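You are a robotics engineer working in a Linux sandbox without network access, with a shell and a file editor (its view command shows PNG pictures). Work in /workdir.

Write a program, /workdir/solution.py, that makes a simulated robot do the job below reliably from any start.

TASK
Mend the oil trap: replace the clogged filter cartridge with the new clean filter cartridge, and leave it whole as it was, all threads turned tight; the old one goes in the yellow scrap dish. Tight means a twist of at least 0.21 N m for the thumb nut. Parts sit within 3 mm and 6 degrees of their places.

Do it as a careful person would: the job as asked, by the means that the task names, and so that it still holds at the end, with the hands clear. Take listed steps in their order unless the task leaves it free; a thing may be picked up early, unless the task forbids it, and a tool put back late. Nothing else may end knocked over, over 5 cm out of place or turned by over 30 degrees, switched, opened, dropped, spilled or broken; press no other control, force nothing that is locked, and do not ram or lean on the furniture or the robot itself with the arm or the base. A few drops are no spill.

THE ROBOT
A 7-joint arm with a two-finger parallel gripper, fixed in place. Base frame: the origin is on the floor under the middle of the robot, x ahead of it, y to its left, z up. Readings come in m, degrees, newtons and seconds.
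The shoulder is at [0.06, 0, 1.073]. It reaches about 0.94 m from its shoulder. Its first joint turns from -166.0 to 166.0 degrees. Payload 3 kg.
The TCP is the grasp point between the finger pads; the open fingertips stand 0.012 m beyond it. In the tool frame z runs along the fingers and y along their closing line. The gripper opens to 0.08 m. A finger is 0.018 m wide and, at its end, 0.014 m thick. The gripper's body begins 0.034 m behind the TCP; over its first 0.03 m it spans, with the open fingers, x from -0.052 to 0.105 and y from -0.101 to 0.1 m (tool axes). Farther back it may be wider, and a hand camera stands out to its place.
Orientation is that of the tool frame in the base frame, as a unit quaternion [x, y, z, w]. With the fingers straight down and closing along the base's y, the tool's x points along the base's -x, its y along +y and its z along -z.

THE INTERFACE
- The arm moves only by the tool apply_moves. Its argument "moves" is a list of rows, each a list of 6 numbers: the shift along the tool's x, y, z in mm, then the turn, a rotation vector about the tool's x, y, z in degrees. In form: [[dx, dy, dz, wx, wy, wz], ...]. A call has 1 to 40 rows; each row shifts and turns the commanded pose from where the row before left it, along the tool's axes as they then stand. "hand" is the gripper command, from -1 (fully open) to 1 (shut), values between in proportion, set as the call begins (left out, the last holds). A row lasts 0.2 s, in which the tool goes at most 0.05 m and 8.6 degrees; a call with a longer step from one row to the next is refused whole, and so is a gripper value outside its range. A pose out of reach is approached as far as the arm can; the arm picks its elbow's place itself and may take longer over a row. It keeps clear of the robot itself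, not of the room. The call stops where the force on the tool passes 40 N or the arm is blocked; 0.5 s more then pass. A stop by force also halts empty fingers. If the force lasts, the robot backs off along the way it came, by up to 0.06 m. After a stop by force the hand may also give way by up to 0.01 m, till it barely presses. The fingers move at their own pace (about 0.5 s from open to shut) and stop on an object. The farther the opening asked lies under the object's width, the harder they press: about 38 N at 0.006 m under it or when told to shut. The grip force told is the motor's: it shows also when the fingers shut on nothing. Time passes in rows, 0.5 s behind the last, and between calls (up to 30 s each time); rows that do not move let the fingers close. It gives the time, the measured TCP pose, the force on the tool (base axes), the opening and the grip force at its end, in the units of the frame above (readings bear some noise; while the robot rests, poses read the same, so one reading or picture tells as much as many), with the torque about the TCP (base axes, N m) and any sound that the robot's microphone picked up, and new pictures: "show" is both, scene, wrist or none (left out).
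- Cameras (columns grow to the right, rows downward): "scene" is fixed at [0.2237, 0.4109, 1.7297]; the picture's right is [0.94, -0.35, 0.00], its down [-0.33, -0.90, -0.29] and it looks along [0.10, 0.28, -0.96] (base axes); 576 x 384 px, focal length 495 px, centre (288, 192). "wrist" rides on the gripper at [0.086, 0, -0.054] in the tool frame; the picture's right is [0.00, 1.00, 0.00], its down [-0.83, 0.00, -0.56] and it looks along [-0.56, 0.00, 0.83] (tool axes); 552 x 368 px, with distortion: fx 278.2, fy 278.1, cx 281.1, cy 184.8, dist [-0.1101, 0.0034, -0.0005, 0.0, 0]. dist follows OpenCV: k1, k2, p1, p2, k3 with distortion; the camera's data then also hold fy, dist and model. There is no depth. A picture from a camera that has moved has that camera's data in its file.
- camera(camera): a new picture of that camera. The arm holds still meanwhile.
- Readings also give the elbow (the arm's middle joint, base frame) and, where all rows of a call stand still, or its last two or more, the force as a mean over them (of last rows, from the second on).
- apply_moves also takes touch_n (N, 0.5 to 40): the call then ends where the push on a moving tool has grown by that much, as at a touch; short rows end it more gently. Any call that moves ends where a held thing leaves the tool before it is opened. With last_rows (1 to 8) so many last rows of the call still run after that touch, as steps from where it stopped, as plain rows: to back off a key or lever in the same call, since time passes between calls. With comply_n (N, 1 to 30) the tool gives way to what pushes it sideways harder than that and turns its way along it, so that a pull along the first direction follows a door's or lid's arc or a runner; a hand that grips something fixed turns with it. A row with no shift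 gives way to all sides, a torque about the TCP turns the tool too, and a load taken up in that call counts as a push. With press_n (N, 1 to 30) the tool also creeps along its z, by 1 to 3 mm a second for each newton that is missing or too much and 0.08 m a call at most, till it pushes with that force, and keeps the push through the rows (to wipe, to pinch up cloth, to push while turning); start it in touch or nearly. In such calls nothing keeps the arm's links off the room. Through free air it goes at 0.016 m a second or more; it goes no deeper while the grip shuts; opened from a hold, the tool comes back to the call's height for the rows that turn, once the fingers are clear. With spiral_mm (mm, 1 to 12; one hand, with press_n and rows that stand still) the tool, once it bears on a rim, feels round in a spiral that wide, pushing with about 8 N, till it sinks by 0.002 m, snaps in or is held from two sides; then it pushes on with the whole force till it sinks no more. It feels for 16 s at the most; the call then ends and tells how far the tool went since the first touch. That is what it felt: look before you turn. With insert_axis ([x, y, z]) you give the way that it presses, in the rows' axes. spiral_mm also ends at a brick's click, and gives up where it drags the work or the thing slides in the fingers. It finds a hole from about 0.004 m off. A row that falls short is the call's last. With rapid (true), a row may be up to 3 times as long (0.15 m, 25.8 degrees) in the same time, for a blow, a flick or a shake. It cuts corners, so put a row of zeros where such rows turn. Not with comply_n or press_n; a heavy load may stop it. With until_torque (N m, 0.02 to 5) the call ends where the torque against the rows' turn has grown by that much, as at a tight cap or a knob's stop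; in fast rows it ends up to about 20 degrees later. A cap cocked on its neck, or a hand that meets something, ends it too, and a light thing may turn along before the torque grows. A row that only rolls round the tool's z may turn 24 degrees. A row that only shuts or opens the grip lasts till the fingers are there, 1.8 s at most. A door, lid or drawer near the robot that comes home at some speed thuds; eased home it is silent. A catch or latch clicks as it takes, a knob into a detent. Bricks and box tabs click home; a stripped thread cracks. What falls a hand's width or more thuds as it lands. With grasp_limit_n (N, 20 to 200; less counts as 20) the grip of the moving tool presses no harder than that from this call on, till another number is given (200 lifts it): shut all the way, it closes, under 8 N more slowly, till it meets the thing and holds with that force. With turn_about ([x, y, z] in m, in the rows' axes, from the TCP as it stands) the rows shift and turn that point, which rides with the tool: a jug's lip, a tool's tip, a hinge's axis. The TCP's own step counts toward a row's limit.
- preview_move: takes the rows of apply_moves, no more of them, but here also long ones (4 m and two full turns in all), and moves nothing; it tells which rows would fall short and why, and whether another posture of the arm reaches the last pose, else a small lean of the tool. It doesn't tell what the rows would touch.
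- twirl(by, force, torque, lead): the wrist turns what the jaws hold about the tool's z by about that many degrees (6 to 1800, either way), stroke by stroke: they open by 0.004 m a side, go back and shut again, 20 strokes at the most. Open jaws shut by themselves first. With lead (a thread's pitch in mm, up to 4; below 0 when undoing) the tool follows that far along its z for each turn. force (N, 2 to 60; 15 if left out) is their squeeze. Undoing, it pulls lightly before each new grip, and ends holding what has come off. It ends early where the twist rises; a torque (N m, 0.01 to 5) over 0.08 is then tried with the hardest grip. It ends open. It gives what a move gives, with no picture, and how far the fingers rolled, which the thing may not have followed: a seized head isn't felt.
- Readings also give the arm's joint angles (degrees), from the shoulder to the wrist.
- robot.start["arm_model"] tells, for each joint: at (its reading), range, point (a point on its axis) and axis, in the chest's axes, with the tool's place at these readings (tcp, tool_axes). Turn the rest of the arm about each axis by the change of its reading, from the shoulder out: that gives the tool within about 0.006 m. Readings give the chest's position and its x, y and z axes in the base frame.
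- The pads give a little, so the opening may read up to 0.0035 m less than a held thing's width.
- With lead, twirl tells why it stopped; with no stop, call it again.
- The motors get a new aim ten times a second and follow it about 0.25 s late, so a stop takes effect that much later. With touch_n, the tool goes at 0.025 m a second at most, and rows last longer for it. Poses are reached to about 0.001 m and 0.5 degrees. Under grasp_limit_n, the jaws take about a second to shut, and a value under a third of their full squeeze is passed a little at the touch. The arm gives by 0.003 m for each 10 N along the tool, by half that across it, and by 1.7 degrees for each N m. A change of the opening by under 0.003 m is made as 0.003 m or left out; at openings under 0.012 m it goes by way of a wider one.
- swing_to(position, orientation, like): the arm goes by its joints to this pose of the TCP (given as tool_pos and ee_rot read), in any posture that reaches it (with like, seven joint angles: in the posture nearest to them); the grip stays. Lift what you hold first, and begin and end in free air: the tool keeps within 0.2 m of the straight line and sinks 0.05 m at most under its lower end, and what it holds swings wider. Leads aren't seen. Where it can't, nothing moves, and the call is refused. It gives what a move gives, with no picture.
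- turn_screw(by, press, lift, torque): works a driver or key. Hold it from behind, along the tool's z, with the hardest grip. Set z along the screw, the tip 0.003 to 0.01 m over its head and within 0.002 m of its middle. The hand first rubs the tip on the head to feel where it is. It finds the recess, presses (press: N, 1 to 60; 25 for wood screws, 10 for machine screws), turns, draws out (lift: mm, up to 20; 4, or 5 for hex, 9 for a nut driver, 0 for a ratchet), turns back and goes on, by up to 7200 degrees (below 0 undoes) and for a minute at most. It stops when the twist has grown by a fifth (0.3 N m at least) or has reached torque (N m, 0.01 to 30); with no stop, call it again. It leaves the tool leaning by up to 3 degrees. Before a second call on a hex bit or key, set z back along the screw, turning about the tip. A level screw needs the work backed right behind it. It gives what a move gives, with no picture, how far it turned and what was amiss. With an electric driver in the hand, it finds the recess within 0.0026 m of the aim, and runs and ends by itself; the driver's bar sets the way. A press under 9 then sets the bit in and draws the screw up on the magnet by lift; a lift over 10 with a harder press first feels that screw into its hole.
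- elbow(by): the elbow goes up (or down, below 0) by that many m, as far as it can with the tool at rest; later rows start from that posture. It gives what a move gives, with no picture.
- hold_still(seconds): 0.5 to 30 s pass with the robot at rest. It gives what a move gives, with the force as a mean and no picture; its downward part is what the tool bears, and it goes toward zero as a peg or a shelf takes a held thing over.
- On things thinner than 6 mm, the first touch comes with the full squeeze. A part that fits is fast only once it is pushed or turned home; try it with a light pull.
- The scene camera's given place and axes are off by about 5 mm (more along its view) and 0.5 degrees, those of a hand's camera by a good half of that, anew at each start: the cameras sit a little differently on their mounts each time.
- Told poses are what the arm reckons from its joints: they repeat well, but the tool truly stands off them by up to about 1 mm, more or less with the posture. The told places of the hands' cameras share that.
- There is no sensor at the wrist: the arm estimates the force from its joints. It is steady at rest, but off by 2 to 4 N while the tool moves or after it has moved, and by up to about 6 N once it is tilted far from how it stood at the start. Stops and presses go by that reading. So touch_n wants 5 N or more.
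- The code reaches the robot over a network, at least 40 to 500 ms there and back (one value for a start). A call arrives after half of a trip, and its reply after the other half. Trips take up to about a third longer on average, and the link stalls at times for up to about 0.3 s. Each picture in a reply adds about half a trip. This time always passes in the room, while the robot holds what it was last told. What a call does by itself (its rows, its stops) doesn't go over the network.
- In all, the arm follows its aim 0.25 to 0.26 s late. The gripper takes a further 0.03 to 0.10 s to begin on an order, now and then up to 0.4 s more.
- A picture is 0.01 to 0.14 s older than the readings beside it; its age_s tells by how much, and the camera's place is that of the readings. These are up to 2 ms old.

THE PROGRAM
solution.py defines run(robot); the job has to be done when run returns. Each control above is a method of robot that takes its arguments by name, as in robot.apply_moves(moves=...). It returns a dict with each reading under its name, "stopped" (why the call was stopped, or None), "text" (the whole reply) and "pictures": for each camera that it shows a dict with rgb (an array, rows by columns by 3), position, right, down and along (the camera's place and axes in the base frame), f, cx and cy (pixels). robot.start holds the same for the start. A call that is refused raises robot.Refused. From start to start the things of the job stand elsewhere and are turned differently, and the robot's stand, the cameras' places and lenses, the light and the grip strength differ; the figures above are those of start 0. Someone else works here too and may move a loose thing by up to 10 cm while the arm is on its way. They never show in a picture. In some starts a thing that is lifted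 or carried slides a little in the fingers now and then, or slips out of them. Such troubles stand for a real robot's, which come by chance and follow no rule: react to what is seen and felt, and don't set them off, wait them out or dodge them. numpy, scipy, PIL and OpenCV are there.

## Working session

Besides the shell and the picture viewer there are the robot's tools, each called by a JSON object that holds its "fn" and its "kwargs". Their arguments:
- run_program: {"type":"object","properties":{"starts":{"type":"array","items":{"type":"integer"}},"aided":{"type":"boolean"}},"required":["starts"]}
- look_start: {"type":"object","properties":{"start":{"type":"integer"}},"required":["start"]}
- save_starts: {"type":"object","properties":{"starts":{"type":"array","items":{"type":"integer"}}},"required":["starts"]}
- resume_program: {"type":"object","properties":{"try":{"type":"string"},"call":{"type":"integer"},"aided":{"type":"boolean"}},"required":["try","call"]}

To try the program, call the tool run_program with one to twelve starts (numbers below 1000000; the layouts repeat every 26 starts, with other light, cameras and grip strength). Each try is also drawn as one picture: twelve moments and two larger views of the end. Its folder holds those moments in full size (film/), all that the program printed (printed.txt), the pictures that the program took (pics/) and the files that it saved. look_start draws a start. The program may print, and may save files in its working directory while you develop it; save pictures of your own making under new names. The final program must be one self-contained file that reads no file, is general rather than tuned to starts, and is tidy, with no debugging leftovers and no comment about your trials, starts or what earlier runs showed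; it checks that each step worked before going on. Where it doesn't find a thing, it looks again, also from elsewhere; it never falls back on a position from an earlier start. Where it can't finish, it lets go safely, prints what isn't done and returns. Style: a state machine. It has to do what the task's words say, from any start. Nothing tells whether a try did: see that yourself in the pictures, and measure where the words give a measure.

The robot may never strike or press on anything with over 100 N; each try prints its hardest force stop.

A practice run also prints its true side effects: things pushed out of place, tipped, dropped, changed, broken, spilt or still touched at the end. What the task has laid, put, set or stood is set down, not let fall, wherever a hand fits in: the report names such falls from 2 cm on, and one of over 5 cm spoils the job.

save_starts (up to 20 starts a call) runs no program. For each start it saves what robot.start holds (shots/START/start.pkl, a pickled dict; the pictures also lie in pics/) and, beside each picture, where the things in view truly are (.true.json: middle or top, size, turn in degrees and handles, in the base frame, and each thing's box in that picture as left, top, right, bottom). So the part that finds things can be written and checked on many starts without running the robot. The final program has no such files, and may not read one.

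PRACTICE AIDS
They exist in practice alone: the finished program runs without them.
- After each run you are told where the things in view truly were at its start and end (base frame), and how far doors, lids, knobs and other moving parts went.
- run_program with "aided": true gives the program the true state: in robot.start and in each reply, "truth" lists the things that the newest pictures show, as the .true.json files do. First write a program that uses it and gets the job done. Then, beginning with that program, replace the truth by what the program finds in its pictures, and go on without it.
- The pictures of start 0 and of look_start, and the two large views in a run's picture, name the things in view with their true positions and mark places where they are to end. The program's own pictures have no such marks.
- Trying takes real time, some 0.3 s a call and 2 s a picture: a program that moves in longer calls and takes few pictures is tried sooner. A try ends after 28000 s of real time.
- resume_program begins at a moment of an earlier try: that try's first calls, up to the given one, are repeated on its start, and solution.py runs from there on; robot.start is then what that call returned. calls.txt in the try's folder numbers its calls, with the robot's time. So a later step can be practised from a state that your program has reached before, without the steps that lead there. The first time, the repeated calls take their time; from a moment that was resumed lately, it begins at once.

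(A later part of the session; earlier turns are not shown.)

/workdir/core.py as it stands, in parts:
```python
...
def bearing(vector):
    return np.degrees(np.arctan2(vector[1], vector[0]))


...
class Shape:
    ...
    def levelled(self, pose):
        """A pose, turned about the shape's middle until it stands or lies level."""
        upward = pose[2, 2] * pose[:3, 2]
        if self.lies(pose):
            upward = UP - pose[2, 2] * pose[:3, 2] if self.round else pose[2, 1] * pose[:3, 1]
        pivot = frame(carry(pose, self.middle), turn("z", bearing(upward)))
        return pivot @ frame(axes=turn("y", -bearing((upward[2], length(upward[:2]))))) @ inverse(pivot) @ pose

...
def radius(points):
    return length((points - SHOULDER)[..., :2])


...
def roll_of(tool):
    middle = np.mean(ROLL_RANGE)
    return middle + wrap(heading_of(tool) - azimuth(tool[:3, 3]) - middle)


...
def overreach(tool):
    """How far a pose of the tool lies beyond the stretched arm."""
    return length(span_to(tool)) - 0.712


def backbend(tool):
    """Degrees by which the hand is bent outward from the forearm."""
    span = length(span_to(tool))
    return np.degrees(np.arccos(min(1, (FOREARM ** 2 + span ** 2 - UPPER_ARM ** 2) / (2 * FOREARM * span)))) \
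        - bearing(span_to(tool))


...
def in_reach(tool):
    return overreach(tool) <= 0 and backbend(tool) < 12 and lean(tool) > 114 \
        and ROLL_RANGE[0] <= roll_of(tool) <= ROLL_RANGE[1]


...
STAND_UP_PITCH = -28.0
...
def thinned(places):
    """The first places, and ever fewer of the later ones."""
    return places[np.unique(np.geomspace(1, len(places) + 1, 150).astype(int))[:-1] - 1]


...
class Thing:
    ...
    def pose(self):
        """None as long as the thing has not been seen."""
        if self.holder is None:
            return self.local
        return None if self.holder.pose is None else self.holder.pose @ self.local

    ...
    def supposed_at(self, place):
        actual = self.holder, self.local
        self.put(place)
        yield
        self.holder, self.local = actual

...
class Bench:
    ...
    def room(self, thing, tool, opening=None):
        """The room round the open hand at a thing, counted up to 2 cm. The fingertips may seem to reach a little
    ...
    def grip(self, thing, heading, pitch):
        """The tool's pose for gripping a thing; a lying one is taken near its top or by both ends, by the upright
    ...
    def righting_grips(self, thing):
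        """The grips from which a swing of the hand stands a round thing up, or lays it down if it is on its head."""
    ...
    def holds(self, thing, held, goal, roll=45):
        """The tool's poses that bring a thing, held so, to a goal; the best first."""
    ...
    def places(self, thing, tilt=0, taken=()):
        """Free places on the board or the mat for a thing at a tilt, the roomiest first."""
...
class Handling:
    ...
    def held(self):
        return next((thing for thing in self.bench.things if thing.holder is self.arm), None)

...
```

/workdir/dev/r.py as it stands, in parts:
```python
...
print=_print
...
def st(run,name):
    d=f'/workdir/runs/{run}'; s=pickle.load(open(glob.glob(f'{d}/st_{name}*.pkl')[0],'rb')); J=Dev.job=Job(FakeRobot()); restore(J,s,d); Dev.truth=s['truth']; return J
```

```bash
cd /workdir && W=260 dev/lg 070_start312 197 240 all
```

```text
[197 396] spot clogged cartridge 1.24 [1.24] err [0.9 0.3 0. ]
[197 396] let_go clogged cartridge err [0.9 0.3 0. ]
[197 396] ===== FIT_CLEAN
[198 398] . apply 1 [0. 0. 0. 0. 0. 0.] {'hand': -0.3, gl: 200} -> [118.7 784.2 880. ] F [-3.1, 1.2, -3.4] w 0.0517
[199 402] . apply 15 [109.1 39.2 0.2 -0.7 -0. 114.7] {} -> [161.1 653.3 881.6] F [0.6, 4.5, -1.8] w 0.0517
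[200 403] . apply 1 [ 0.7 0.3 1.6 -0. -0.2 -0.2] {} -> [160.1 652.1 879.4] F [-0.6, 2.9, -2.2] w 0.0517
[201 403] spot clean cartridge 1.35 [1.35] err [0.4 0.5 0. ]
[202 404] . apply 1 [-0. -0. 0. -0.1 -0.1 0. ] {} -> [160.1 651.9 879.3] F [-0.9, 2.9, -2.4] w 0.0517
[203 409] . apply 24 [ -0.2 0.1 110.5 -0.1 0.1 0. ] {'touch_n': 11} -> [160.4 652.8 768.6] F [-0.1, 0.6, -3.0] w 0.0517
[205 411] . apply 1 [0. 0. 0. 0. 0. 0.] {'hand': 1.0, gl: 25} -> [160.5 652.5 768.4] F [-1.4, -0.2, -2.7] w 0.0374
[205 411] clasp clean cartridge w 0.0374 err [ 0.3 0.1 -0. ] tool-err [-0.2 -0.2 0. ] local [ 0.7 -0.1 40.4]
[206 412] !! TRUE clean cartridge in hand [-35.5 14.8 107.8 71.9] [0.161, 0.69, 0.754] 72 -174.0
[206 412] . apply 11 [ -98.1 -135.6 -139.1 -0.3 -0.2 12.8] {} -> [160.7 651.3 877. ] F [-0.1, 0.6, -2.8] w 0.0198 ['stopped in row 4: the held thing left the tool; the commanded pose is now the measured one']
[206 412] PRINT Trying to fit the clean cartridge: the arm did not get where it was sent (stopped in row 4: the held thing left the tool; the commanded pose is now the measured one).
[206 412] ===== RECOVER
[207 413] !! TRUE clean cartridge at rest [ 2.5 41.1 -6. 90. ] [0.163, 0.692, 0.747] 90 179.0
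[207 413] . apply 1 [0. 0. 0. 0. 0. 0.] {'hand': -0.3, gl: 200} -> [160.6 651.5 876.7] F [-0.3, 1.6, -2.7] w 0.0517
[208 414] . apply 1 [-0. 0. -3.2 0. 0. 0. ] {} -> [160.5 651.6 879.8] F [-0.8, 1.5, -3.2] w 0.0517
[209 416] . apply 5 [ 88.8 -13.7 -130.3 0.2 0.3 -14.9] {} -> [ 146.1 561.6 1009.8] F [-1.2, 3.2, -2.8] w 0.0517
[211 420] . apply 14 [ -8.7 -125.9 0. -0.2 0. -110.1] {} -> [ 248.6 668.9 1009.9] F [-0.6, 3.6, -3.9] w 0.0517
[213 425] . apply 24 [ -7.6 107.3 0.1 0.2 0. 190.3] {} -> [ 70.8 650. 1010. ] F [-1.3, 3.1, -2.5] w 0.0517
[214 425] spot_tumbled clean cartridge 1.18 [0.96, 0.99, 1.2, 1.07] err [-0.1 0.7 -0.4] tilt 90.0/90 round [0.1605, 0.6509, 0.753] 0.16
[215 441] . apply 11 [-71.4 -39.6 120.1 -0.1 0.2 -80.5] {} -> [157.8 663.2 890.2] F [-1.5, 3.4, -3.4] w 0.0517
[217 445] . apply 14 [ -2.6 -42.1 0.1 0.1 0.1 -109.9] {} -> [192.6 698.5 889.9] F [-0.4, -0.8, -1.5] w 0.0517
[219 451] . apply 24 [ -2.6 35.9 -0.1 -0.2 -0.3 190. ] {} -> [133. 692.2 890.5] F [-0.1, 1.8, -4.0] w 0.0517
[220 451] spot_tumbled clean cartridge 1.20 [1.05, 1.25, 1.12] err [-0. 0.9 -0.5] tilt 90.0/90 round [0.1629, 0.6927, 0.7466] 0.05
[220 451] seek clean cartridge err [-0. 0.9 -0.5] tilt 90.0/90
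[221 461] . apply 2 [0. 0. 0. 0. 0. 0.] {'touch_n': 22} -> [133.1 692.1 890.5] F [-0.2, 1.9, -4.0] w 0.0517
[221 461] ===== FIT_CLEAN
[222 462] . apply 1 [0. 0. 0. 0. 0. 0.] {'hand': -0.3, gl: 200} -> [133.1 692.1 890.5] F [-0.3, 1.9, -4.0] w 0.0517
[223 465] . apply 12 [-25.8 -11.9 10.5 0.3 0.1 -87.9] {} -> [162.1 701.9 879.2] F [-2.0, 1.6, -2.5] w 0.0517
[224 465] spot clean cartridge 1.23 [1.23] err [ 0. 0.5 -0.5] tilt 90.0/90
[225 466] . apply 1 [ 0.7 -0.6 0. -0. -0.1 0.3] {} -> [163. 700.4 879.4] F [-3.2, 1.9, -2.6] w 0.0517
[226 472] . apply 27 [ -0.3 -0.2 128.4 0.1 -0. -0. ] {'touch_n': 11} -> [163.1 700.4 751.7] F [-0.2, 2.1, -3.7] w 0.0517
[228 474] . apply 1 [0. 0. 0. 0. 0. 0.] {'hand': 1.0, gl: 25} -> [163.1 700.4 751.9] F [-0.1, 2.1, -3.9] w 0.0367
[228 474] clasp clean cartridge w 0.0367 err [-0. 0.9 -0.5] tilt 90.0/90 tool-err [-0.9 0. 0.5] local [32.5 0.3 5.4]
[228 474] PRINT Trying to fit the clean cartridge: the clean cartridge cannot be brought to its place as it is held.
[228 474] ===== RECOVER
[229 485] . apply 29 [ 0.2 0.2 -140. 0. 0. 0. ] {'touch_n': 22} -> [163.3 700.2 892.1] F [-1.2, 2.7, -2.5] w 0.0367
[229 485] ===== FIT_CLEAN
[229 485] PRINT Trying to fit the clean cartridge: the clean cartridge cannot be brought to its place as it is held.
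[229 485] ===== RECOVER
[230 490] . apply 2 [0. 0. 0. 0. 0. 0.] {'touch_n': 22} -> [163.2 700.2 892. ] F [-1.2, 2.8, -2.5] w 0.0367
[230 490] ===== FIT_CLEAN
[230 490] PRINT Trying to fit the clean cartridge: the clean cartridge cannot be brought to its place as it is held.
[230 490] ===== RECOVER
[231 496] . apply 2 [0. 0. 0. 0. 0. 0.] {'touch_n': 22} -> [163.2 700.2 892. ] F [-1.3, 2.7, -2.5] w 0.0367
[231 496] ===== FIT_CLEAN
[231 496] PRINT Trying to fit the clean cartridge: the clean cartridge cannot be brought to its place as it is held.
[231 496] ===== GIVE_UP
[232 517] . apply 40 [ -0.2 -0.2 154.5 0. 0. 0. ] {'touch_n': 7} -> [162.8 700.8 751.9] F [-1.3, 1.1, -2.1] w 0.0367 ["stopped in row 35: the force on the tool changed by as much as was asked; the commanded pose now lies on the row's line, as far along as the 
[233 518] !! TRUE clean cartridge at rest [ 4.3 -0.3 0.5 0. ] [0.167, 0.693, 0.747] 90 179.0
[233 518] . apply 1 [0. 0. 0. 0. 0. 0.] {'hand': -0.3, gl: 200} -> [162.8 700.8 751.8] F [-1.0, 1.8, -3.0] w 0.0517
[234 519] . apply 1 [0. 0. 0. 0. 0. 0.] {'hand': -0.29, gl: 200} -> [162.8 700.9 751.9] F [-1.0, 1.8, -3.0] w 0.0517
[235 528] . apply 40 [ 0.3 0.3 -198.6 0. 0. 0. ] {'touch_n': 22} -> [163.1 700.6 951.6] F [-0.1, 2.5, -3.7] w 0.0517
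[236 531] . apply 13 [ 0.1 0.1 -59.6 0. 0. -0. ] {'touch_n': 22} -> [ 163.2 700.7 1012.1] F [-1.3, 2.3, -3.5] w 0.0517
[236 531] PRINT Not done: fit the clean cartridge; gather the fallen parts; fit the bowl; fit the clamp bar; screw on the nuts; tighten the thumb nuts; put the trap back; check the work.
[236 531] PRINT calls 236 sim 531s real 753s cpu 81s
```

```bash
cd /workdir && cat src/g_eyes.py src/e_arm.py
```

```text
# ------------------------------------------------------------------ the eyes

SURROUNDINGS = Solid(0, 0, (0.39, 0.21), at=(0, -0.025))  # where things are looked for, in the board's frame
ROLLING_ROOM = 0.05  # a thing that has fallen is looked for so much farther out
SEARCH_STEP = 2.5  # px between the poses that a search tries
WIDE_STEP = 0.004  # the least distance between them in a wide search
TUMBLE_STEP = 0.005  # and the distance between them in a search through all attitudes
BOARD_BRIGHTNESS = (80, 120)  # grey levels of the board for which the paints are made
# Shares of a shape's crisp support: no need to look further; more than chance gives a free fit; enough to go by.
SURE, PLAIN_TO_SEE, FOUND = 0.85, 0.78, 0.6


class Eyes:
    """Finds the things in the cameras' pictures and notes their poses."""

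    def __init__(self, robot, arm, bench):
        self.robot, self.arm, self.bench = robot, arm, bench
        self.corrections = {"scene": np.eye(4), "wrist": np.eye(4)}  # of the cameras' told places
        self.gains = {"scene": 1.0, "wrist": 1.0}
        self.depth_doubt = 0.006  # of the hand's camera, until it is calibrated

    def view(self, camera="wrist"):
        view = View(self.robot.camera(camera=camera)["pictures"][camera])
        view.pose = view.pose @ self.corrections[camera]
        view.gain = self.gains[camera] = self.gain_for(view) or self.gains[camera]
        return view

    def gain_for(self, view):
        """The gain that gives the board its usual brightness; None where too little of it shows."""
        if self.bench.board.pose is None:
            return None
        pixels = view.project(carry(self.bench.board.pose, BOARD.spots))
        if view.covers(pixels).sum() < 16:
            return None
        light = np.percentile(view.sample(pixels[None, view.covers(pixels)])[..., 1], 40) + 1
        return float(np.clip(light, *BOARD_BRIGHTNESS) / light)

    def blockers(self, view, thing):
        """What may stand between a camera and a thing: the other things, and the hand or its fingers."""
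        rides = close_by(view.pose, self.arm.pose, 0.15, np.inf)
        hand = Shape(finger_solids(self.arm.width)) if rides else hand_shape(FULL_OPENING)
        return [(hand, self.arm.pose), *self.bench.others(thing)]

    def best(self, view, thing, poses, spread, axes=np.eye(3), wary=False):
        """Support, as a share of a crisp one, and pose of the best fit that begins at one of the poses."""
        fits, shape = [(0.0, None)], self.bench.whole(thing)
        for pose in poses:
            yaws = not shape.round or shape.lies(pose)
            support, pose = settle(view, shape, pose, np.multiply(spread, (1, 1, 1, 1, 1, yaws)), axes,
                                   self.blockers(view, thing))
            if wary and thing.shape in (CLEAN, CLOGGED, BOWL):
                support *= view.stands_out(shape, inverse(view.pose) @ pose[None])[0]
            fits.append((support, pose))
        support, pose = max(fits, key=lambda pair: pair[0])
        return support / shape.crisp, pose

    def match_board(self, view):
        ray = view.pose[:3, 2]
        centre = view.pose[:3, 3] + ray * (BOARD_TOP - view.pose[2, 3]) / ray[2]
        rough = likeliest(view, BOARD, grid(centre, 0.6, 0.02), yawed(range(0, 180, 6)), 5, 0.07, False)
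        poses = [pose for near in rough for pose in likeliest(
            view, BOARD, grid(near[:3, 3], 0.04, 0.004), yawed(range(-10, 11), near[:3, :3]), 1)]
        return self.best(view, self.bench.board, poses, (0.01, 0.01, 0, 0, 0, 3))

    def find_board(self, view):
        fits = []
        for gain in (1.0, 0.6, 1.6):
            view.gain = gain
            fits.append(self.match_board(view))
        support, pose = max(fits, key=lambda pair: pair[0])
        if support < FOUND:
            return False
        self.bench.board.put(pose if pose[:3, 1] @ (pose[:3, 3] - SHOULDER) > 0 else pose @ upright(0, 0, 0, 180))
        view.gain = self.gain_for(view) or 1.0
        self.bench.mat_views.append(view)
        return True

    def stances(self, view, thing, centre, step, swing):
        """For each way in which a thing can rest: its attitudes, and how high its middle then is."""
        shape = thing.shape
        if not shape.round:
            turns = np.arange(-swing, swing, np.degrees(step / shape.span))
            turns += 0 if thing.pose is None else bearing(thing.pose[:3, 0])
            on_edge = thing.fallen or thing.pose is not None and thing.lying
            return [(yawed(turns), shape.middle[2])] + [(yawed(turns - 90, LYING), shape.half_width)] * bool(on_edge)
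        stances = [(yawed([0]), shape.middle[2])]
        if shape is NUT and thing.fallen:
            stances.append((yawed([0], tilted(180)), shape.middle[2]))
        if shape in (CLEAN, CLOGGED) or shape is BOWL and (thing.fallen or thing.lying):
            turns = bearing(view.pose[:3, 3] - centre) + np.arange(-90, 90, np.degrees(step / shape.middle[2]))
            stances.append((yawed(turns, LYING), shape.half_width))
        return stances

    def search(self, view, thing, centre, reach, swing=90):
        """Support and pose of the best match for a thing at rest within reach of a point."""
        bench, shape, wide = self.bench, self.bench.whole(thing), reach > 0.05
        fine = SEARCH_STEP * length(view.pose[:3, 3] - centre) / view.focal[0]
        step = max(fine, WIDE_STEP * wide)
        points = grid(centre, reach, step)
        points[:, 2] = bench.floor(points, thing)
        points = points[SURROUNDINGS.beside(carry(inverse(bench.board.pose), points)) < ROLLING_ROOM * thing.fallen]
        others = [other for other in bench.things if other.pose is not None and other is not bench.dish
                  and other.holder is not self.arm and not other.is_part_of(thing)]
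        hand, tool = self.blockers(view, thing)[0]
        into = inverse(tool)
        points = points[~(hand.hides(carry(into, points + shape.middle), carry(into, view.pose[:3, 3]), 0.005) & wide)]
        for other in others * (thing is not bench.trap):
            middles, eye = (carry(inverse(other.pose), point) for point in (points + shape.middle, view.pose[:3, 3]))
            points = points[(other.shape.distance(middles) > 0.005) & ~(other.shape.hides(middles, eye) & wide)]
        doubt = self.depth_doubt * (fine < 0.003)
        points = np.vstack([points + UP * height for height in np.unique(np.arange(-2, 3) * doubt * (not wide))])
        coarse = view.shrunk(fine / step)
        poses = [self.same_way(thing, pose) for attitudes, height in self.stances(view, thing, centre, step, swing)
                 for pose in likeliest(coarse, shape, points + UP * height, attitudes @ frame(-shape.middle),
                                       *((12, shape.span / 4) if wide else (4,)))
                 if all(gap(shape, pose, other.shape, other.pose) > -0.004 for other in others)]
        return self.best(view, thing, poses, (0.005, 0.005, doubt, 0, 0, 5), wary=wide)

    def match(self, view, thing, centre=None, reach=0.13):
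        """Support and pose of a thing where it was or, unless it is plainly there, round about. One view is too
        little to find a tumbled thing anew."""
        fits = [(0.0, None)]
        if thing.pose is not None:
            starts = [frame(shift) @ thing.pose for shift in grid(0, 0.003 * thing.shape.glass, 0.002)]
            height, tilt = (0.001, 1.5) if thing.askew else (self.depth_doubt, 0)
            fits.append(self.best(view, thing, starts, (0.003, 0.003, height, tilt, tilt, 2)))
            if thing.tumbled:
                return fits[-1]
            if fits[-1][0] < SURE or self.depth_doubt:
                fits.append(self.search(view, thing, thing.middle, 0.02, 8))
        if max(support for support, _ in fits) < (FOUND if thing.shape.glass else SURE):
            fits.append(self.search(view, thing, thing.middle if centre is None else centre, reach))
        return max(fits, key=lambda pair: pair[0])

    def spot(self, view, thing, centre=None, reach=0.13):
        """Notes where a thing shows, and gives the support; 0 where it does not show."""
        support, pose = self.match(view, thing, centre, reach)
        if support < FOUND:
            return 0.0
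        thing.put(pose)
        return support

    def perches(self, thing, centre, reach):
        """The points within reach at which a thing's middle can be while it touches the bench or another thing."""
        points = grid(centre, reach, TUMBLE_STEP)
        points[:, 2] = self.bench.floor(points)
        points = np.vstack([points + UP * height for height in np.arange(0, STUD_TOP + BAR.height, TUMBLE_STEP)])
        room = points[:, 2] - self.bench.floor(points)
        for shape, pose in self.bench.others(thing):
            room = np.minimum(room, np.maximum(shape.distance(carry(inverse(pose), points)), 0.01 * (shape is DISH)))
        return points[(room > 0.004) & (room < np.hypot(thing.shape.span, thing.shape.middle[2]) + TUMBLE_STEP)]

    def spot_tumbled(self, looks, thing, centre, reach):
        """Notes where a fallen thing shows, in whatever attitude, from views on different sides of a point. Gives
        the support; 0 where it does not show."""
        shape = thing.shape
        starts = likeliest_tumbled([view.shrunk(0.7) for view, _ in looks], shape, self.perches(thing, centre, reach))
        starts += [pose for view, _ in looks for support, pose in [self.search(view, thing, centre, reach)] if support]
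        fits = [settle_in(looks, shape, start) for start in starts]
        for support, pose in sorted(fits, key=lambda pair: -pair[0]):
            if support >= FOUND * shape.crisp and self.bench.could_be(thing, pose):
                thing.put(self.same_way(thing, pose))
                self.bench.bed(thing)
                return support / shape.crisp
        return 0.0

    def same_way(self, thing, pose):
        """Only a nut shows which end is its top. For other things that lie it is the end that it was, or the end
        that points away from where they have toppled."""
        if thing.shape is NUT:
            return pose
        if not thing.shape.lies(pose):
            return pose if pose[2, 2] > 0 else thing.shape.flipped(pose)
        origin = next(place for place in (thing.fallen_at, thing.pose, self.bench.board.pose) if place is not None)
        top = origin[:3, 2] if lean(origin) > 45 else carry(pose, thing.shape.middle) - origin[:3, 3]
        return pose if pose[:3, 2] @ top > 0 else thing.shape.flipped(pose)

    def see_held(self, view, thing):
        """Notes how a thing sits in the fingers. Its weight may have drawn it down; that it has been knocked askew
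        is believed only where nothing else fits."""
        if thing.shape.glass:
            return
        tool, spread = self.arm.pose, (0.0005, 0.0005, 0.0015, 0.3, 0.5, 0.3)
        sunk = np.outer(np.arange(-0.002, 0.018, 0.001), -tool[2, :3] * (1, 0, 1))
        askew = np.array([*product(np.arange(-0.012, 0.0121, 0.001), [0], np.arange(-0.006, 0.018, 0.001))])
        support, pose = self.best(view, thing, [thing.pose], spread, tool[:3, :3])
        for shifts, angles, least in ((sunk, [0], FOUND), (askew, range(-24, 25, 2), SURE)):
            if shifts is sunk or support < SURE:
                stances = [tool @ frame(axes=turn("y", angle)) @ thing.local for angle in angles]
                starts = likeliest(view, thing.shape, shifts @ tool[:3, :3].T, stances, 3, 0.002)
                other_support, other_pose = self.best(view, thing, starts, spread, tool[:3, :3])
                if other_support > max(least, support + 0.08):
                    support, pose = other_support, other_pose
        if support >= FOUND:
            thing.put(pose, self.arm)

    def see_seated(self, view, part):
        """Whether a part shows where it is thought to sit on the trap."""
        support, pose = self.best(view, part, [part.pose], (0.001, 0.001, 0.001, 0, 0, 1))
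        return support >= FOUND and close_by(pose, part.pose, 0.003)

    def see_fallen_in(self, view, part):
        """Whether a fallen part shows on its seat or caught a little above it; notes where."""
        trap = self.bench.trap
        seat = trap.pose @ part.seat
        starts = [raised(seat, height) for height in np.arange(0, 0.02, 0.0035)]
        support, pose = self.best(view, part, starts, (0.002, 0.002, 0.002, 0, 0, 1))
        if support < FOUND or length((pose - seat)[:2, 3]) > 0.006:
            return False
        part.put(pose, trap)
        return True

    def gauge(self, looks, nut):
        """Where a nut is on its stud, from views on different sides of it; None if it does not show."""
        def placed(view):
            return lambda x: inverse(view.pose) @ frame(x) @ nut.pose

        sightings = [Sighting(view, NUT, placed(view), [(shape, inverse(view.pose) @ pose) for shape, pose in blockers])
                     for view, blockers in looks]
        fits = []
        for start in 0.0025 * np.vstack([np.zeros(3), np.eye(3), -np.eye(3)]):
            shift = fit(sightings, [0.003] * 3, (6, 4, 2, 2), start)
            fits.append((np.mean([sighting.support(shift) for sighting in sightings]), shift))
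        support, shift = max(fits, key=lambda pair: pair[0])
        return frame(shift) @ nut.pose if support >= FOUND * NUT.crisp else None

    def calibrate(self, looks):
        """Finds how the hand's camera really sits, from views of the trap and where each of them puts it."""
        trap = self.bench.trap
        slopes = np.vstack([np.hstack([-view.pose[:3, :3], np.eye(3)[:, :2]]) for view, _ in looks])
        rough = np.linalg.lstsq(slopes, np.concatenate([pose[:3, 3] - UP * BOARD_TOP for _, pose in looks]), None)[0]
        start = upright(*rough[3:], BOARD_TOP, bearing(trap.pose[:3, 0]))

        def block(x):
            return start @ upright(x[6], x[7], 0, x[8])

        def placed(view):
            return lambda x: inverse(view.pose @ nudge(x[:6])) @ block(x)

        sightings = [Sighting(view, self.bench.whole(trap), placed(view)) for view, _ in looks]
        x = fit(sightings, [0.005] * 3 + [0.3] * 3 + [0.003, 0.003, 2], (8, 6, 4, 3, 2, 2), np.r_[rough[:3], [0] * 6])
        if min(sighting.support(x) for sighting in sightings) < FOUND * BASE.crisp:
            return False
        self.corrections["wrist"] = self.corrections["wrist"] @ nudge(x[:6])
        self.depth_doubt = 0.0
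        trap.put(block(x))
        for view, _ in looks:
            view.pose = view.pose @ nudge(x[:6])
            self.bench.mat_views.append(view)
        return True

    def align_scene(self, shift):
        """Moves the scene camera, and what it has found, by its error."""
        view = self.bench.mat_views[0]
        self.corrections["scene"] = self.corrections["scene"] @ frame(view.pose[:3, :3].T @ shift)
        view.pose = frame(shift) @ view.pose
        for thing in (self.bench.board, self.bench.dish, self.bench.clean):
            if thing.pose is not None:
                thing.put(frame(shift) @ thing.pose)


# ------------------------------------------------------------------- the arm

SHOULDER = np.array([0.06, 0.0, 1.073])
UPPER_ARM, FOREARM = 0.327, 0.393
DOWN = np.diag([-1.0, 1.0, -1.0])
STILL = [0.0] * 6
ROW_UNITS = np.array([1000, 1000, 1000, 1, 1, 1])
FULL_OPENING = 0.08
ROLL_RANGE = (-90, 180)  # headings that the last joint can hold, counted from the arm's own bearing
# Postures: the tool's place (outward and up from the shoulder), and the angles of shoulder, elbow and wrist.
PLAIN = (0.52, 0.0), (-8, 128, 60)
FOLDED = (0.096, 0.332), (-60, 110, 130)


class Trouble(Exception):
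    """A step did not work out."""


def tool_axes(heading, pitch=0.0):
    """The tool pointing down with its camera looking along a heading; pitch raises the camera."""
    return turn("z", heading) @ DOWN @ turn("y", pitch)


def azimuth(point):
    return bearing(point - SHOULDER)


def radius(points):
    return length((points - SHOULDER)[..., :2])


def heading_of(tool):
    return bearing(tool[:3, 1]) - 90


def roll_of(tool):
    middle = np.mean(ROLL_RANGE)
    return middle + wrap(heading_of(tool) - azimuth(tool[:3, 3]) - middle)


def span_to(tool):
    """The way from the shoulder to the wrist, along the tool's axis and across it."""
    shoulder = carry(inverse(tool), SHOULDER)
    return np.array([-shoulder[2] - 0.207, length(shoulder[:2]) - 0.088])


def overreach(tool):
    """How far a pose of the tool lies beyond the stretched arm."""
    return length(span_to(tool)) - 0.712


def backbend(tool):
    """Degrees by which the hand is bent outward from the forearm."""
    span = length(span_to(tool))
    return np.degrees(np.arccos(min(1, (FOREARM ** 2 + span ** 2 - UPPER_ARM ** 2) / (2 * FOREARM * span)))) \
        - bearing(span_to(tool))


def drawn_in(tool):
    """The pose itself, or the next one toward the robot that is in reach."""
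    return frame(-max(0, overreach(tool)) * 1.1 * turn("z", azimuth(tool[:3, 3]))[:, 0]) @ tool


def in_reach(tool):
    return overreach(tool) <= 0 and backbend(tool) < 12 and lean(tool) > 114 \
        and ROLL_RANGE[0] <= roll_of(tool) <= ROLL_RANGE[1]


def row_between(pose, other):
    return (step_between(pose, other) * ROW_UNITS).tolist()


def rows_between(start, goal, step):
    """Rows along a straight line, turning the way round that the last joint allows."""
    begin, end = (azimuth(pose[:3, 3]) + roll_of(pose) for pose in (start, goal))
    end = begin + wrap(end - begin) if close_by(start, goal, np.inf, 20) else end
    tilt = turn("z", -begin) @ start[:3, :3]
    swing = Rotation.from_matrix(tilt.T @ turn("z", -end) @ goal[:3, :3]).as_rotvec(degrees=True)
    shift = (goal - start)[:3, 3]
    count = int(max(length(shift) / step, (abs(end - begin) + length(swing)) / 8)) + 1
    poses = [frame(start[:3, 3] + share * shift, turn("z", begin + share * (end - begin)) @ tilt)
             @ nudge(np.r_[0, 0, 0, share * swing]) for share in np.arange(1, count) / count]
    poses = [start, *(map(drawn_in, poses) if step > 0.01 else poses), goal]
    return [row_between(*pair) for pair in zip(poses, poses[1:])]


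class Arm:
    """The moves of the arm and the gripper; aim is the commanded pose and pose the measured one."""

    def __init__(self, robot):
        self.robot = robot
        self.note(robot.start)
        self.aim = self.pose
        self.cramped = False  # whether its posture has kept the arm from a pose

    def note(self, reading):
        self.reading = reading
        self.pose = frame(reading["tool_pos"], Rotation.from_quat(reading["ee_rot"]).as_matrix())
        self.width = reading["width"]
        last_joint = reading["joint angles"][-1]
        self.roll = wrap(roll_of(self.pose) + last_joint) - last_joint

    def send(self, rows, **options):
        """Runs the rows; tells whether none of them was stopped."""
        for first in range(0, len(rows), 40):
            self.note(self.robot.apply_moves(moves=rows[first:first + 40], **options))
            self.cramped |= "out of reach" in self.reading["text"]
            if self.reading["stopped"] or "press_n" in options:
                self.aim = self.pose
                return not self.reading["stopped"]
        for row in rows:
            self.aim = self.aim @ nudge(row / ROW_UNITS)
        return True

    def rows_through(self, poses, step):
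        """Rows from the aim through the poses, with a pause at each corner."""
        rows = []
        for start, goal in zip([self.aim, *poses], poses):
            rows += [STILL] * 2 * bool(rows) + rows_between(start, goal, step)
        return rows

    def trim(self):
        """The arm follows its aim with some play; in free air, half of the difference is taken for drift."""
        self.aim = blend(self.aim, self.pose, 0.5)

    def go(self, *poses, step=0.035):
        """Goes through free air."""
        free = self.send(self.rows_through(poses, step))
        if free and not close_by(self.pose, poses[-1], 0.0015, 1):
            self.aim = self.pose
            free = self.send(self.rows_through(poses[-1:], 0.01))
        if not free or not close_by(self.pose, poses[-1], 0.004, 3):
            self.aim = self.pose
            raise Trouble(f"the arm did not get where it was sent ({self.reading['stopped'] or 'out of reach'})")
        self.cramped = False
        self.trim()

    def swing(self, way, posture):
        """Goes by the joints into a posture that points along a bearing; tells whether there was a way."""
        (out, up), (shoulder, elbow, wrist) = posture
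        roll = np.clip(roll_of(self.pose), 0, 90)
        axes = Rotation.from_matrix(turn("z", way + roll - heading_of(self.pose)) @ self.pose[:3, :3])
        try:
            self.note(self.robot.swing_to(position=(SHOULDER + turn("z", way) @ (out, 0, up)).tolist(),
                                          orientation=axes.as_quat().tolist(),
                                          like=[way, shoulder, 0, elbow, 0, wrist, -roll]))
        except self.robot.Refused:
            return False
        self.aim = self.pose
        return True

    def straighten(self, way):
        """Swings the arm from a high pose into its plain posture, pointing along a bearing. Where the camera's
        mast bars the way, the arm folds up over its shoulder to get past it."""
        self.cramped = False
        if not self.swing(way, PLAIN) \
                and any(self.swing(azimuth(self.pose[:3, 3]) + aside, FOLDED) for aside in (0, 25, -25)):
            self.swing(way, PLAIN)

    def feel(self, goal, force=7, slow=0.0):
        """Goes until something is touched, the last stretch slowly; tells whether it was."""
        for _ in range(3):
            shift = (self.aim - goal)[:3, 3]
            near = frame(shift * min(1.0, slow / max(length(shift), 1e-9))) @ goal
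            if not self.send(rows_between(self.aim, near, 0.005) + rows_between(near, goal, 0.002), touch_n=force):
                return True
            if close_by(self.pose, goal, 0.006):
                self.trim()
                return False
            self.aim = self.pose
        return True

    def fingers(self, opening, squeeze=200, then=()):
        """Sets the opening, waits for the fingers, and then runs the rows."""
        return self.send([STILL, *then], hand=max(-1, 1 - 2 * opening / FULL_OPENING), grasp_limit_n=squeeze)

    def rolling(self, degrees, rise=0.0):
        """Rows that turn the tool about its own axis, anticlockwise from above, and raise it."""
        count = int(abs(degrees) / 24.001) + 1
        return [[0.0, 0.0, float(-rise * 1000 / count), 0.0, 0.0, float(-degrees / count)]] * count
```

```bash
cd /workdir && cat > /tmp/d312.py <<'E'
exec(open('/workdir/dev/r.py').read())
J=st('070_start312','229_FIT')
b=J.bench; c=b.clean
print('held',J.handling.held.name, c.local, c.fallen, c.lying, c.askew)
print('tool',J.arm.pose, roll_of(J.arm.pose))
print('board',b.board.pose[:3,3],bearing(b.board.pose[:3,0]))
for t in b.things: print(t.name,t.middle*1000)
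for tilt in (0,90):
    P=b.places(c,tilt)
    print(tilt,len(P))
    n=m=0
    for p in thinned(P):
        tools=b.holds(c,c.local,p,roll_of(J.arm.pose))
        if tools:
            n+=1
            with c.supposed_at(c.shape.levelled(p)):
                g=b.righting_grips(c)
                if g: m+=1
                elif n<10:
                    gg=b.grip(c,bearing(-c.pose[:3,2]),STAND_UP_PITCH)
                    print(c.middle*1000,bearing(c.pose[:3,2]),in_reach(gg),overreach(gg),backbend(gg),roll_of(gg),b.room(c,gg))
    print(n,m)
E
python3 /tmp/d312.py
```

```text
held clean cartridge [[-0.01  0.   -1.    0.03]
 [ 1.    0.   -0.01  0.  ]
 [ 0.   -1.   -0.    0.01]
 [ 0.    0.    0.    1.  ]] False True False
tool [[-0.02 -1.   -0.    0.16]
 [-1.    0.02 -0.    0.7 ]
 [ 0.    0.   -1.    0.89]
 [ 0.    0.    0.    1.  ]] 7.419746323298682
board [0.31 0.7  0.73] 0.3222683535873877
scrap dish [120.2  782.59 740.  ]
oil trap [325.94 672.72 786.5 ]
clean cartridge [163.17 692.73 886.74]
clogged cartridge [119.93 784.35 757.  ]
bowl [119.78 594.87 761.  ]
clamp bar [399.04 574.9  734.  ]
first thumb nut [ 89.75 665.36 735.5 ]
second thumb nut [530.66 583.63 735.5 ]
0 181
0 0
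90 1398
[209.69 583.83 746.54] 180.0 True -0.19471010003076317 -34.51393551728791 -76.49838197026902 -0.023922966052287234
[209.69 583.83 746.54] -3.4595047805718206e-46 True -0.14685132916465982 -55.226974761996935 105.25241552475848 -0.01925237685357445
[209.69 583.83 746.54] 165.0 False -0.1700072323233468 -45.62559907889284 -91.523042872366 -0.025475237066607138
[179.69 663.83 746.54] -120.00000000000001 True -0.1850554214276463 -6.700142813697852 -20.056248532585414 -0.026279012340303658
[169.69 663.83 746.54] -135.0 True -0.17736204009033185 -14.157710727508778 -36.09433684472097 -0.023627288152506483
[169.69 663.83 746.54] 45.000000000000014 True -0.022116291559075907 -90.16452847801597 144.84872310625394 -0.01644332429123621
[179.69 663.83 746.54] 45.000000000000014 True -0.019583440113732475 -91.04294618979893 145.67604827271015 -0.0215460192575139
[209.69 593.83 746.54] 165.0 False -0.16033057098574133 -46.890157557146004 -91.74101033671593 -0.022524752963272165
[169.69 663.83 746.54] -150.0 True -0.1628008197125006 -23.90054942948666 -51.24877639432208 -0.012313569845975031
22 0
```

View /workdir/runs/070_start312/film.png

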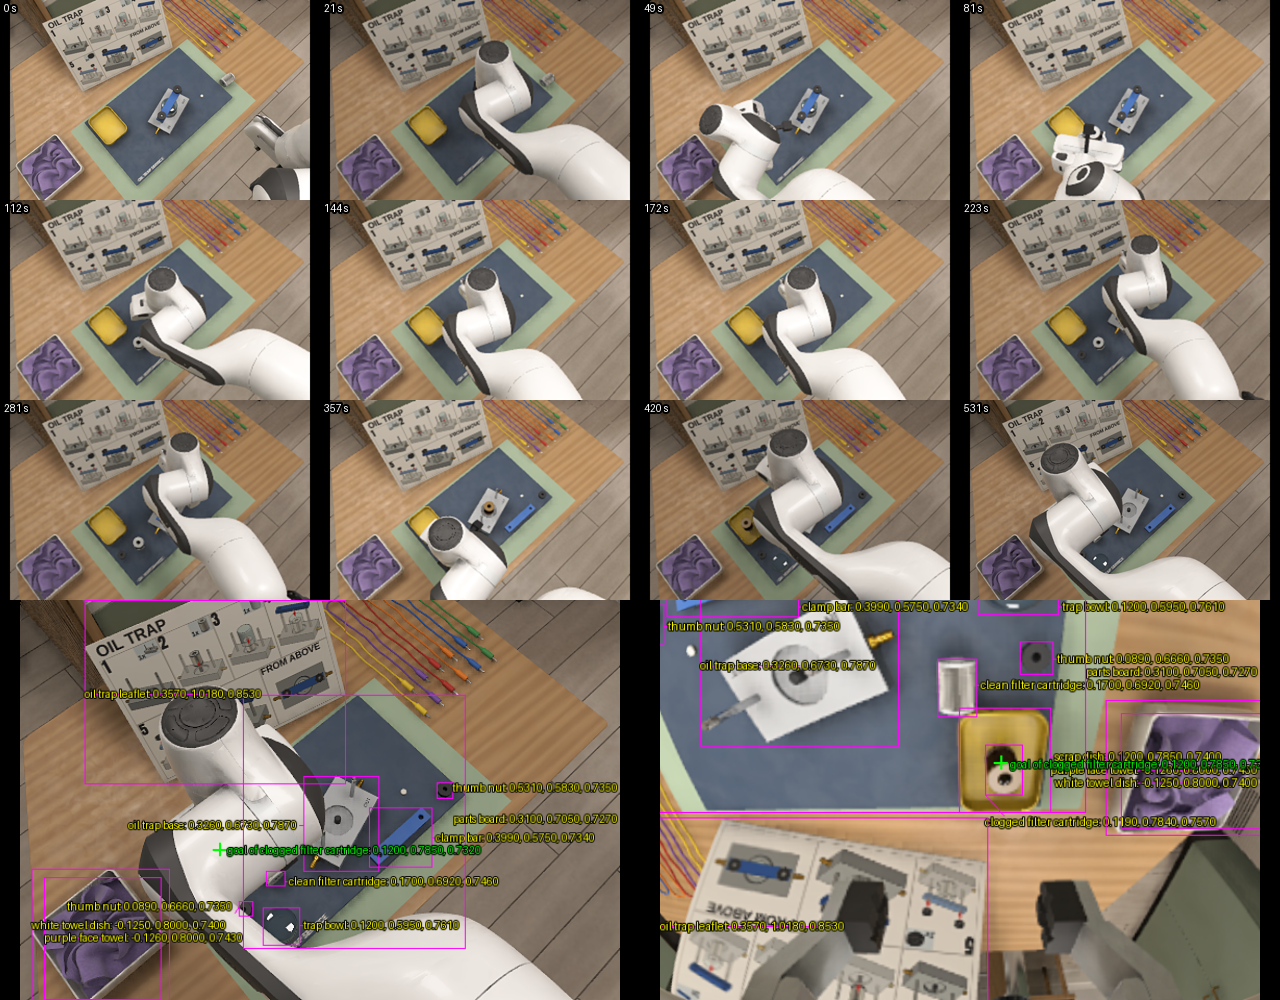

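```bash
cd /workdir && cat > /tmp/d312.py <<'E'
exec(open('/workdir/dev/r.py').read())
J=st('070_start312','229_FIT')
b=J.bench; c=b.clean
P=b.places(c,90)
t=time.time()
for i,p in enumerate(P):
    tools=b.holds(c,c.local,p,roll_of(J.arm.pose))
    with c.supposed_at(c.shape.levelled(p)):
        g=b.righting_grips(c)
        if g: print(i,c.middle*1000,round(bearing(c.pose[:3,2])),len(tools),round(b.room(c,g[0])*1000), round(radius(c.middle),2))
print(time.time()-t)
E
python3 /tmp/d312.py | awk 'NR<60 || NR%10==0'
```

```text
128 [199.69 593.83 746.54] -60 0 10 0.61
390 [209.69 583.83 746.54] -75 0 6 0.6
823 [189.69 593.83 746.54] -60 0 7 0.61
16.085713148117065
```

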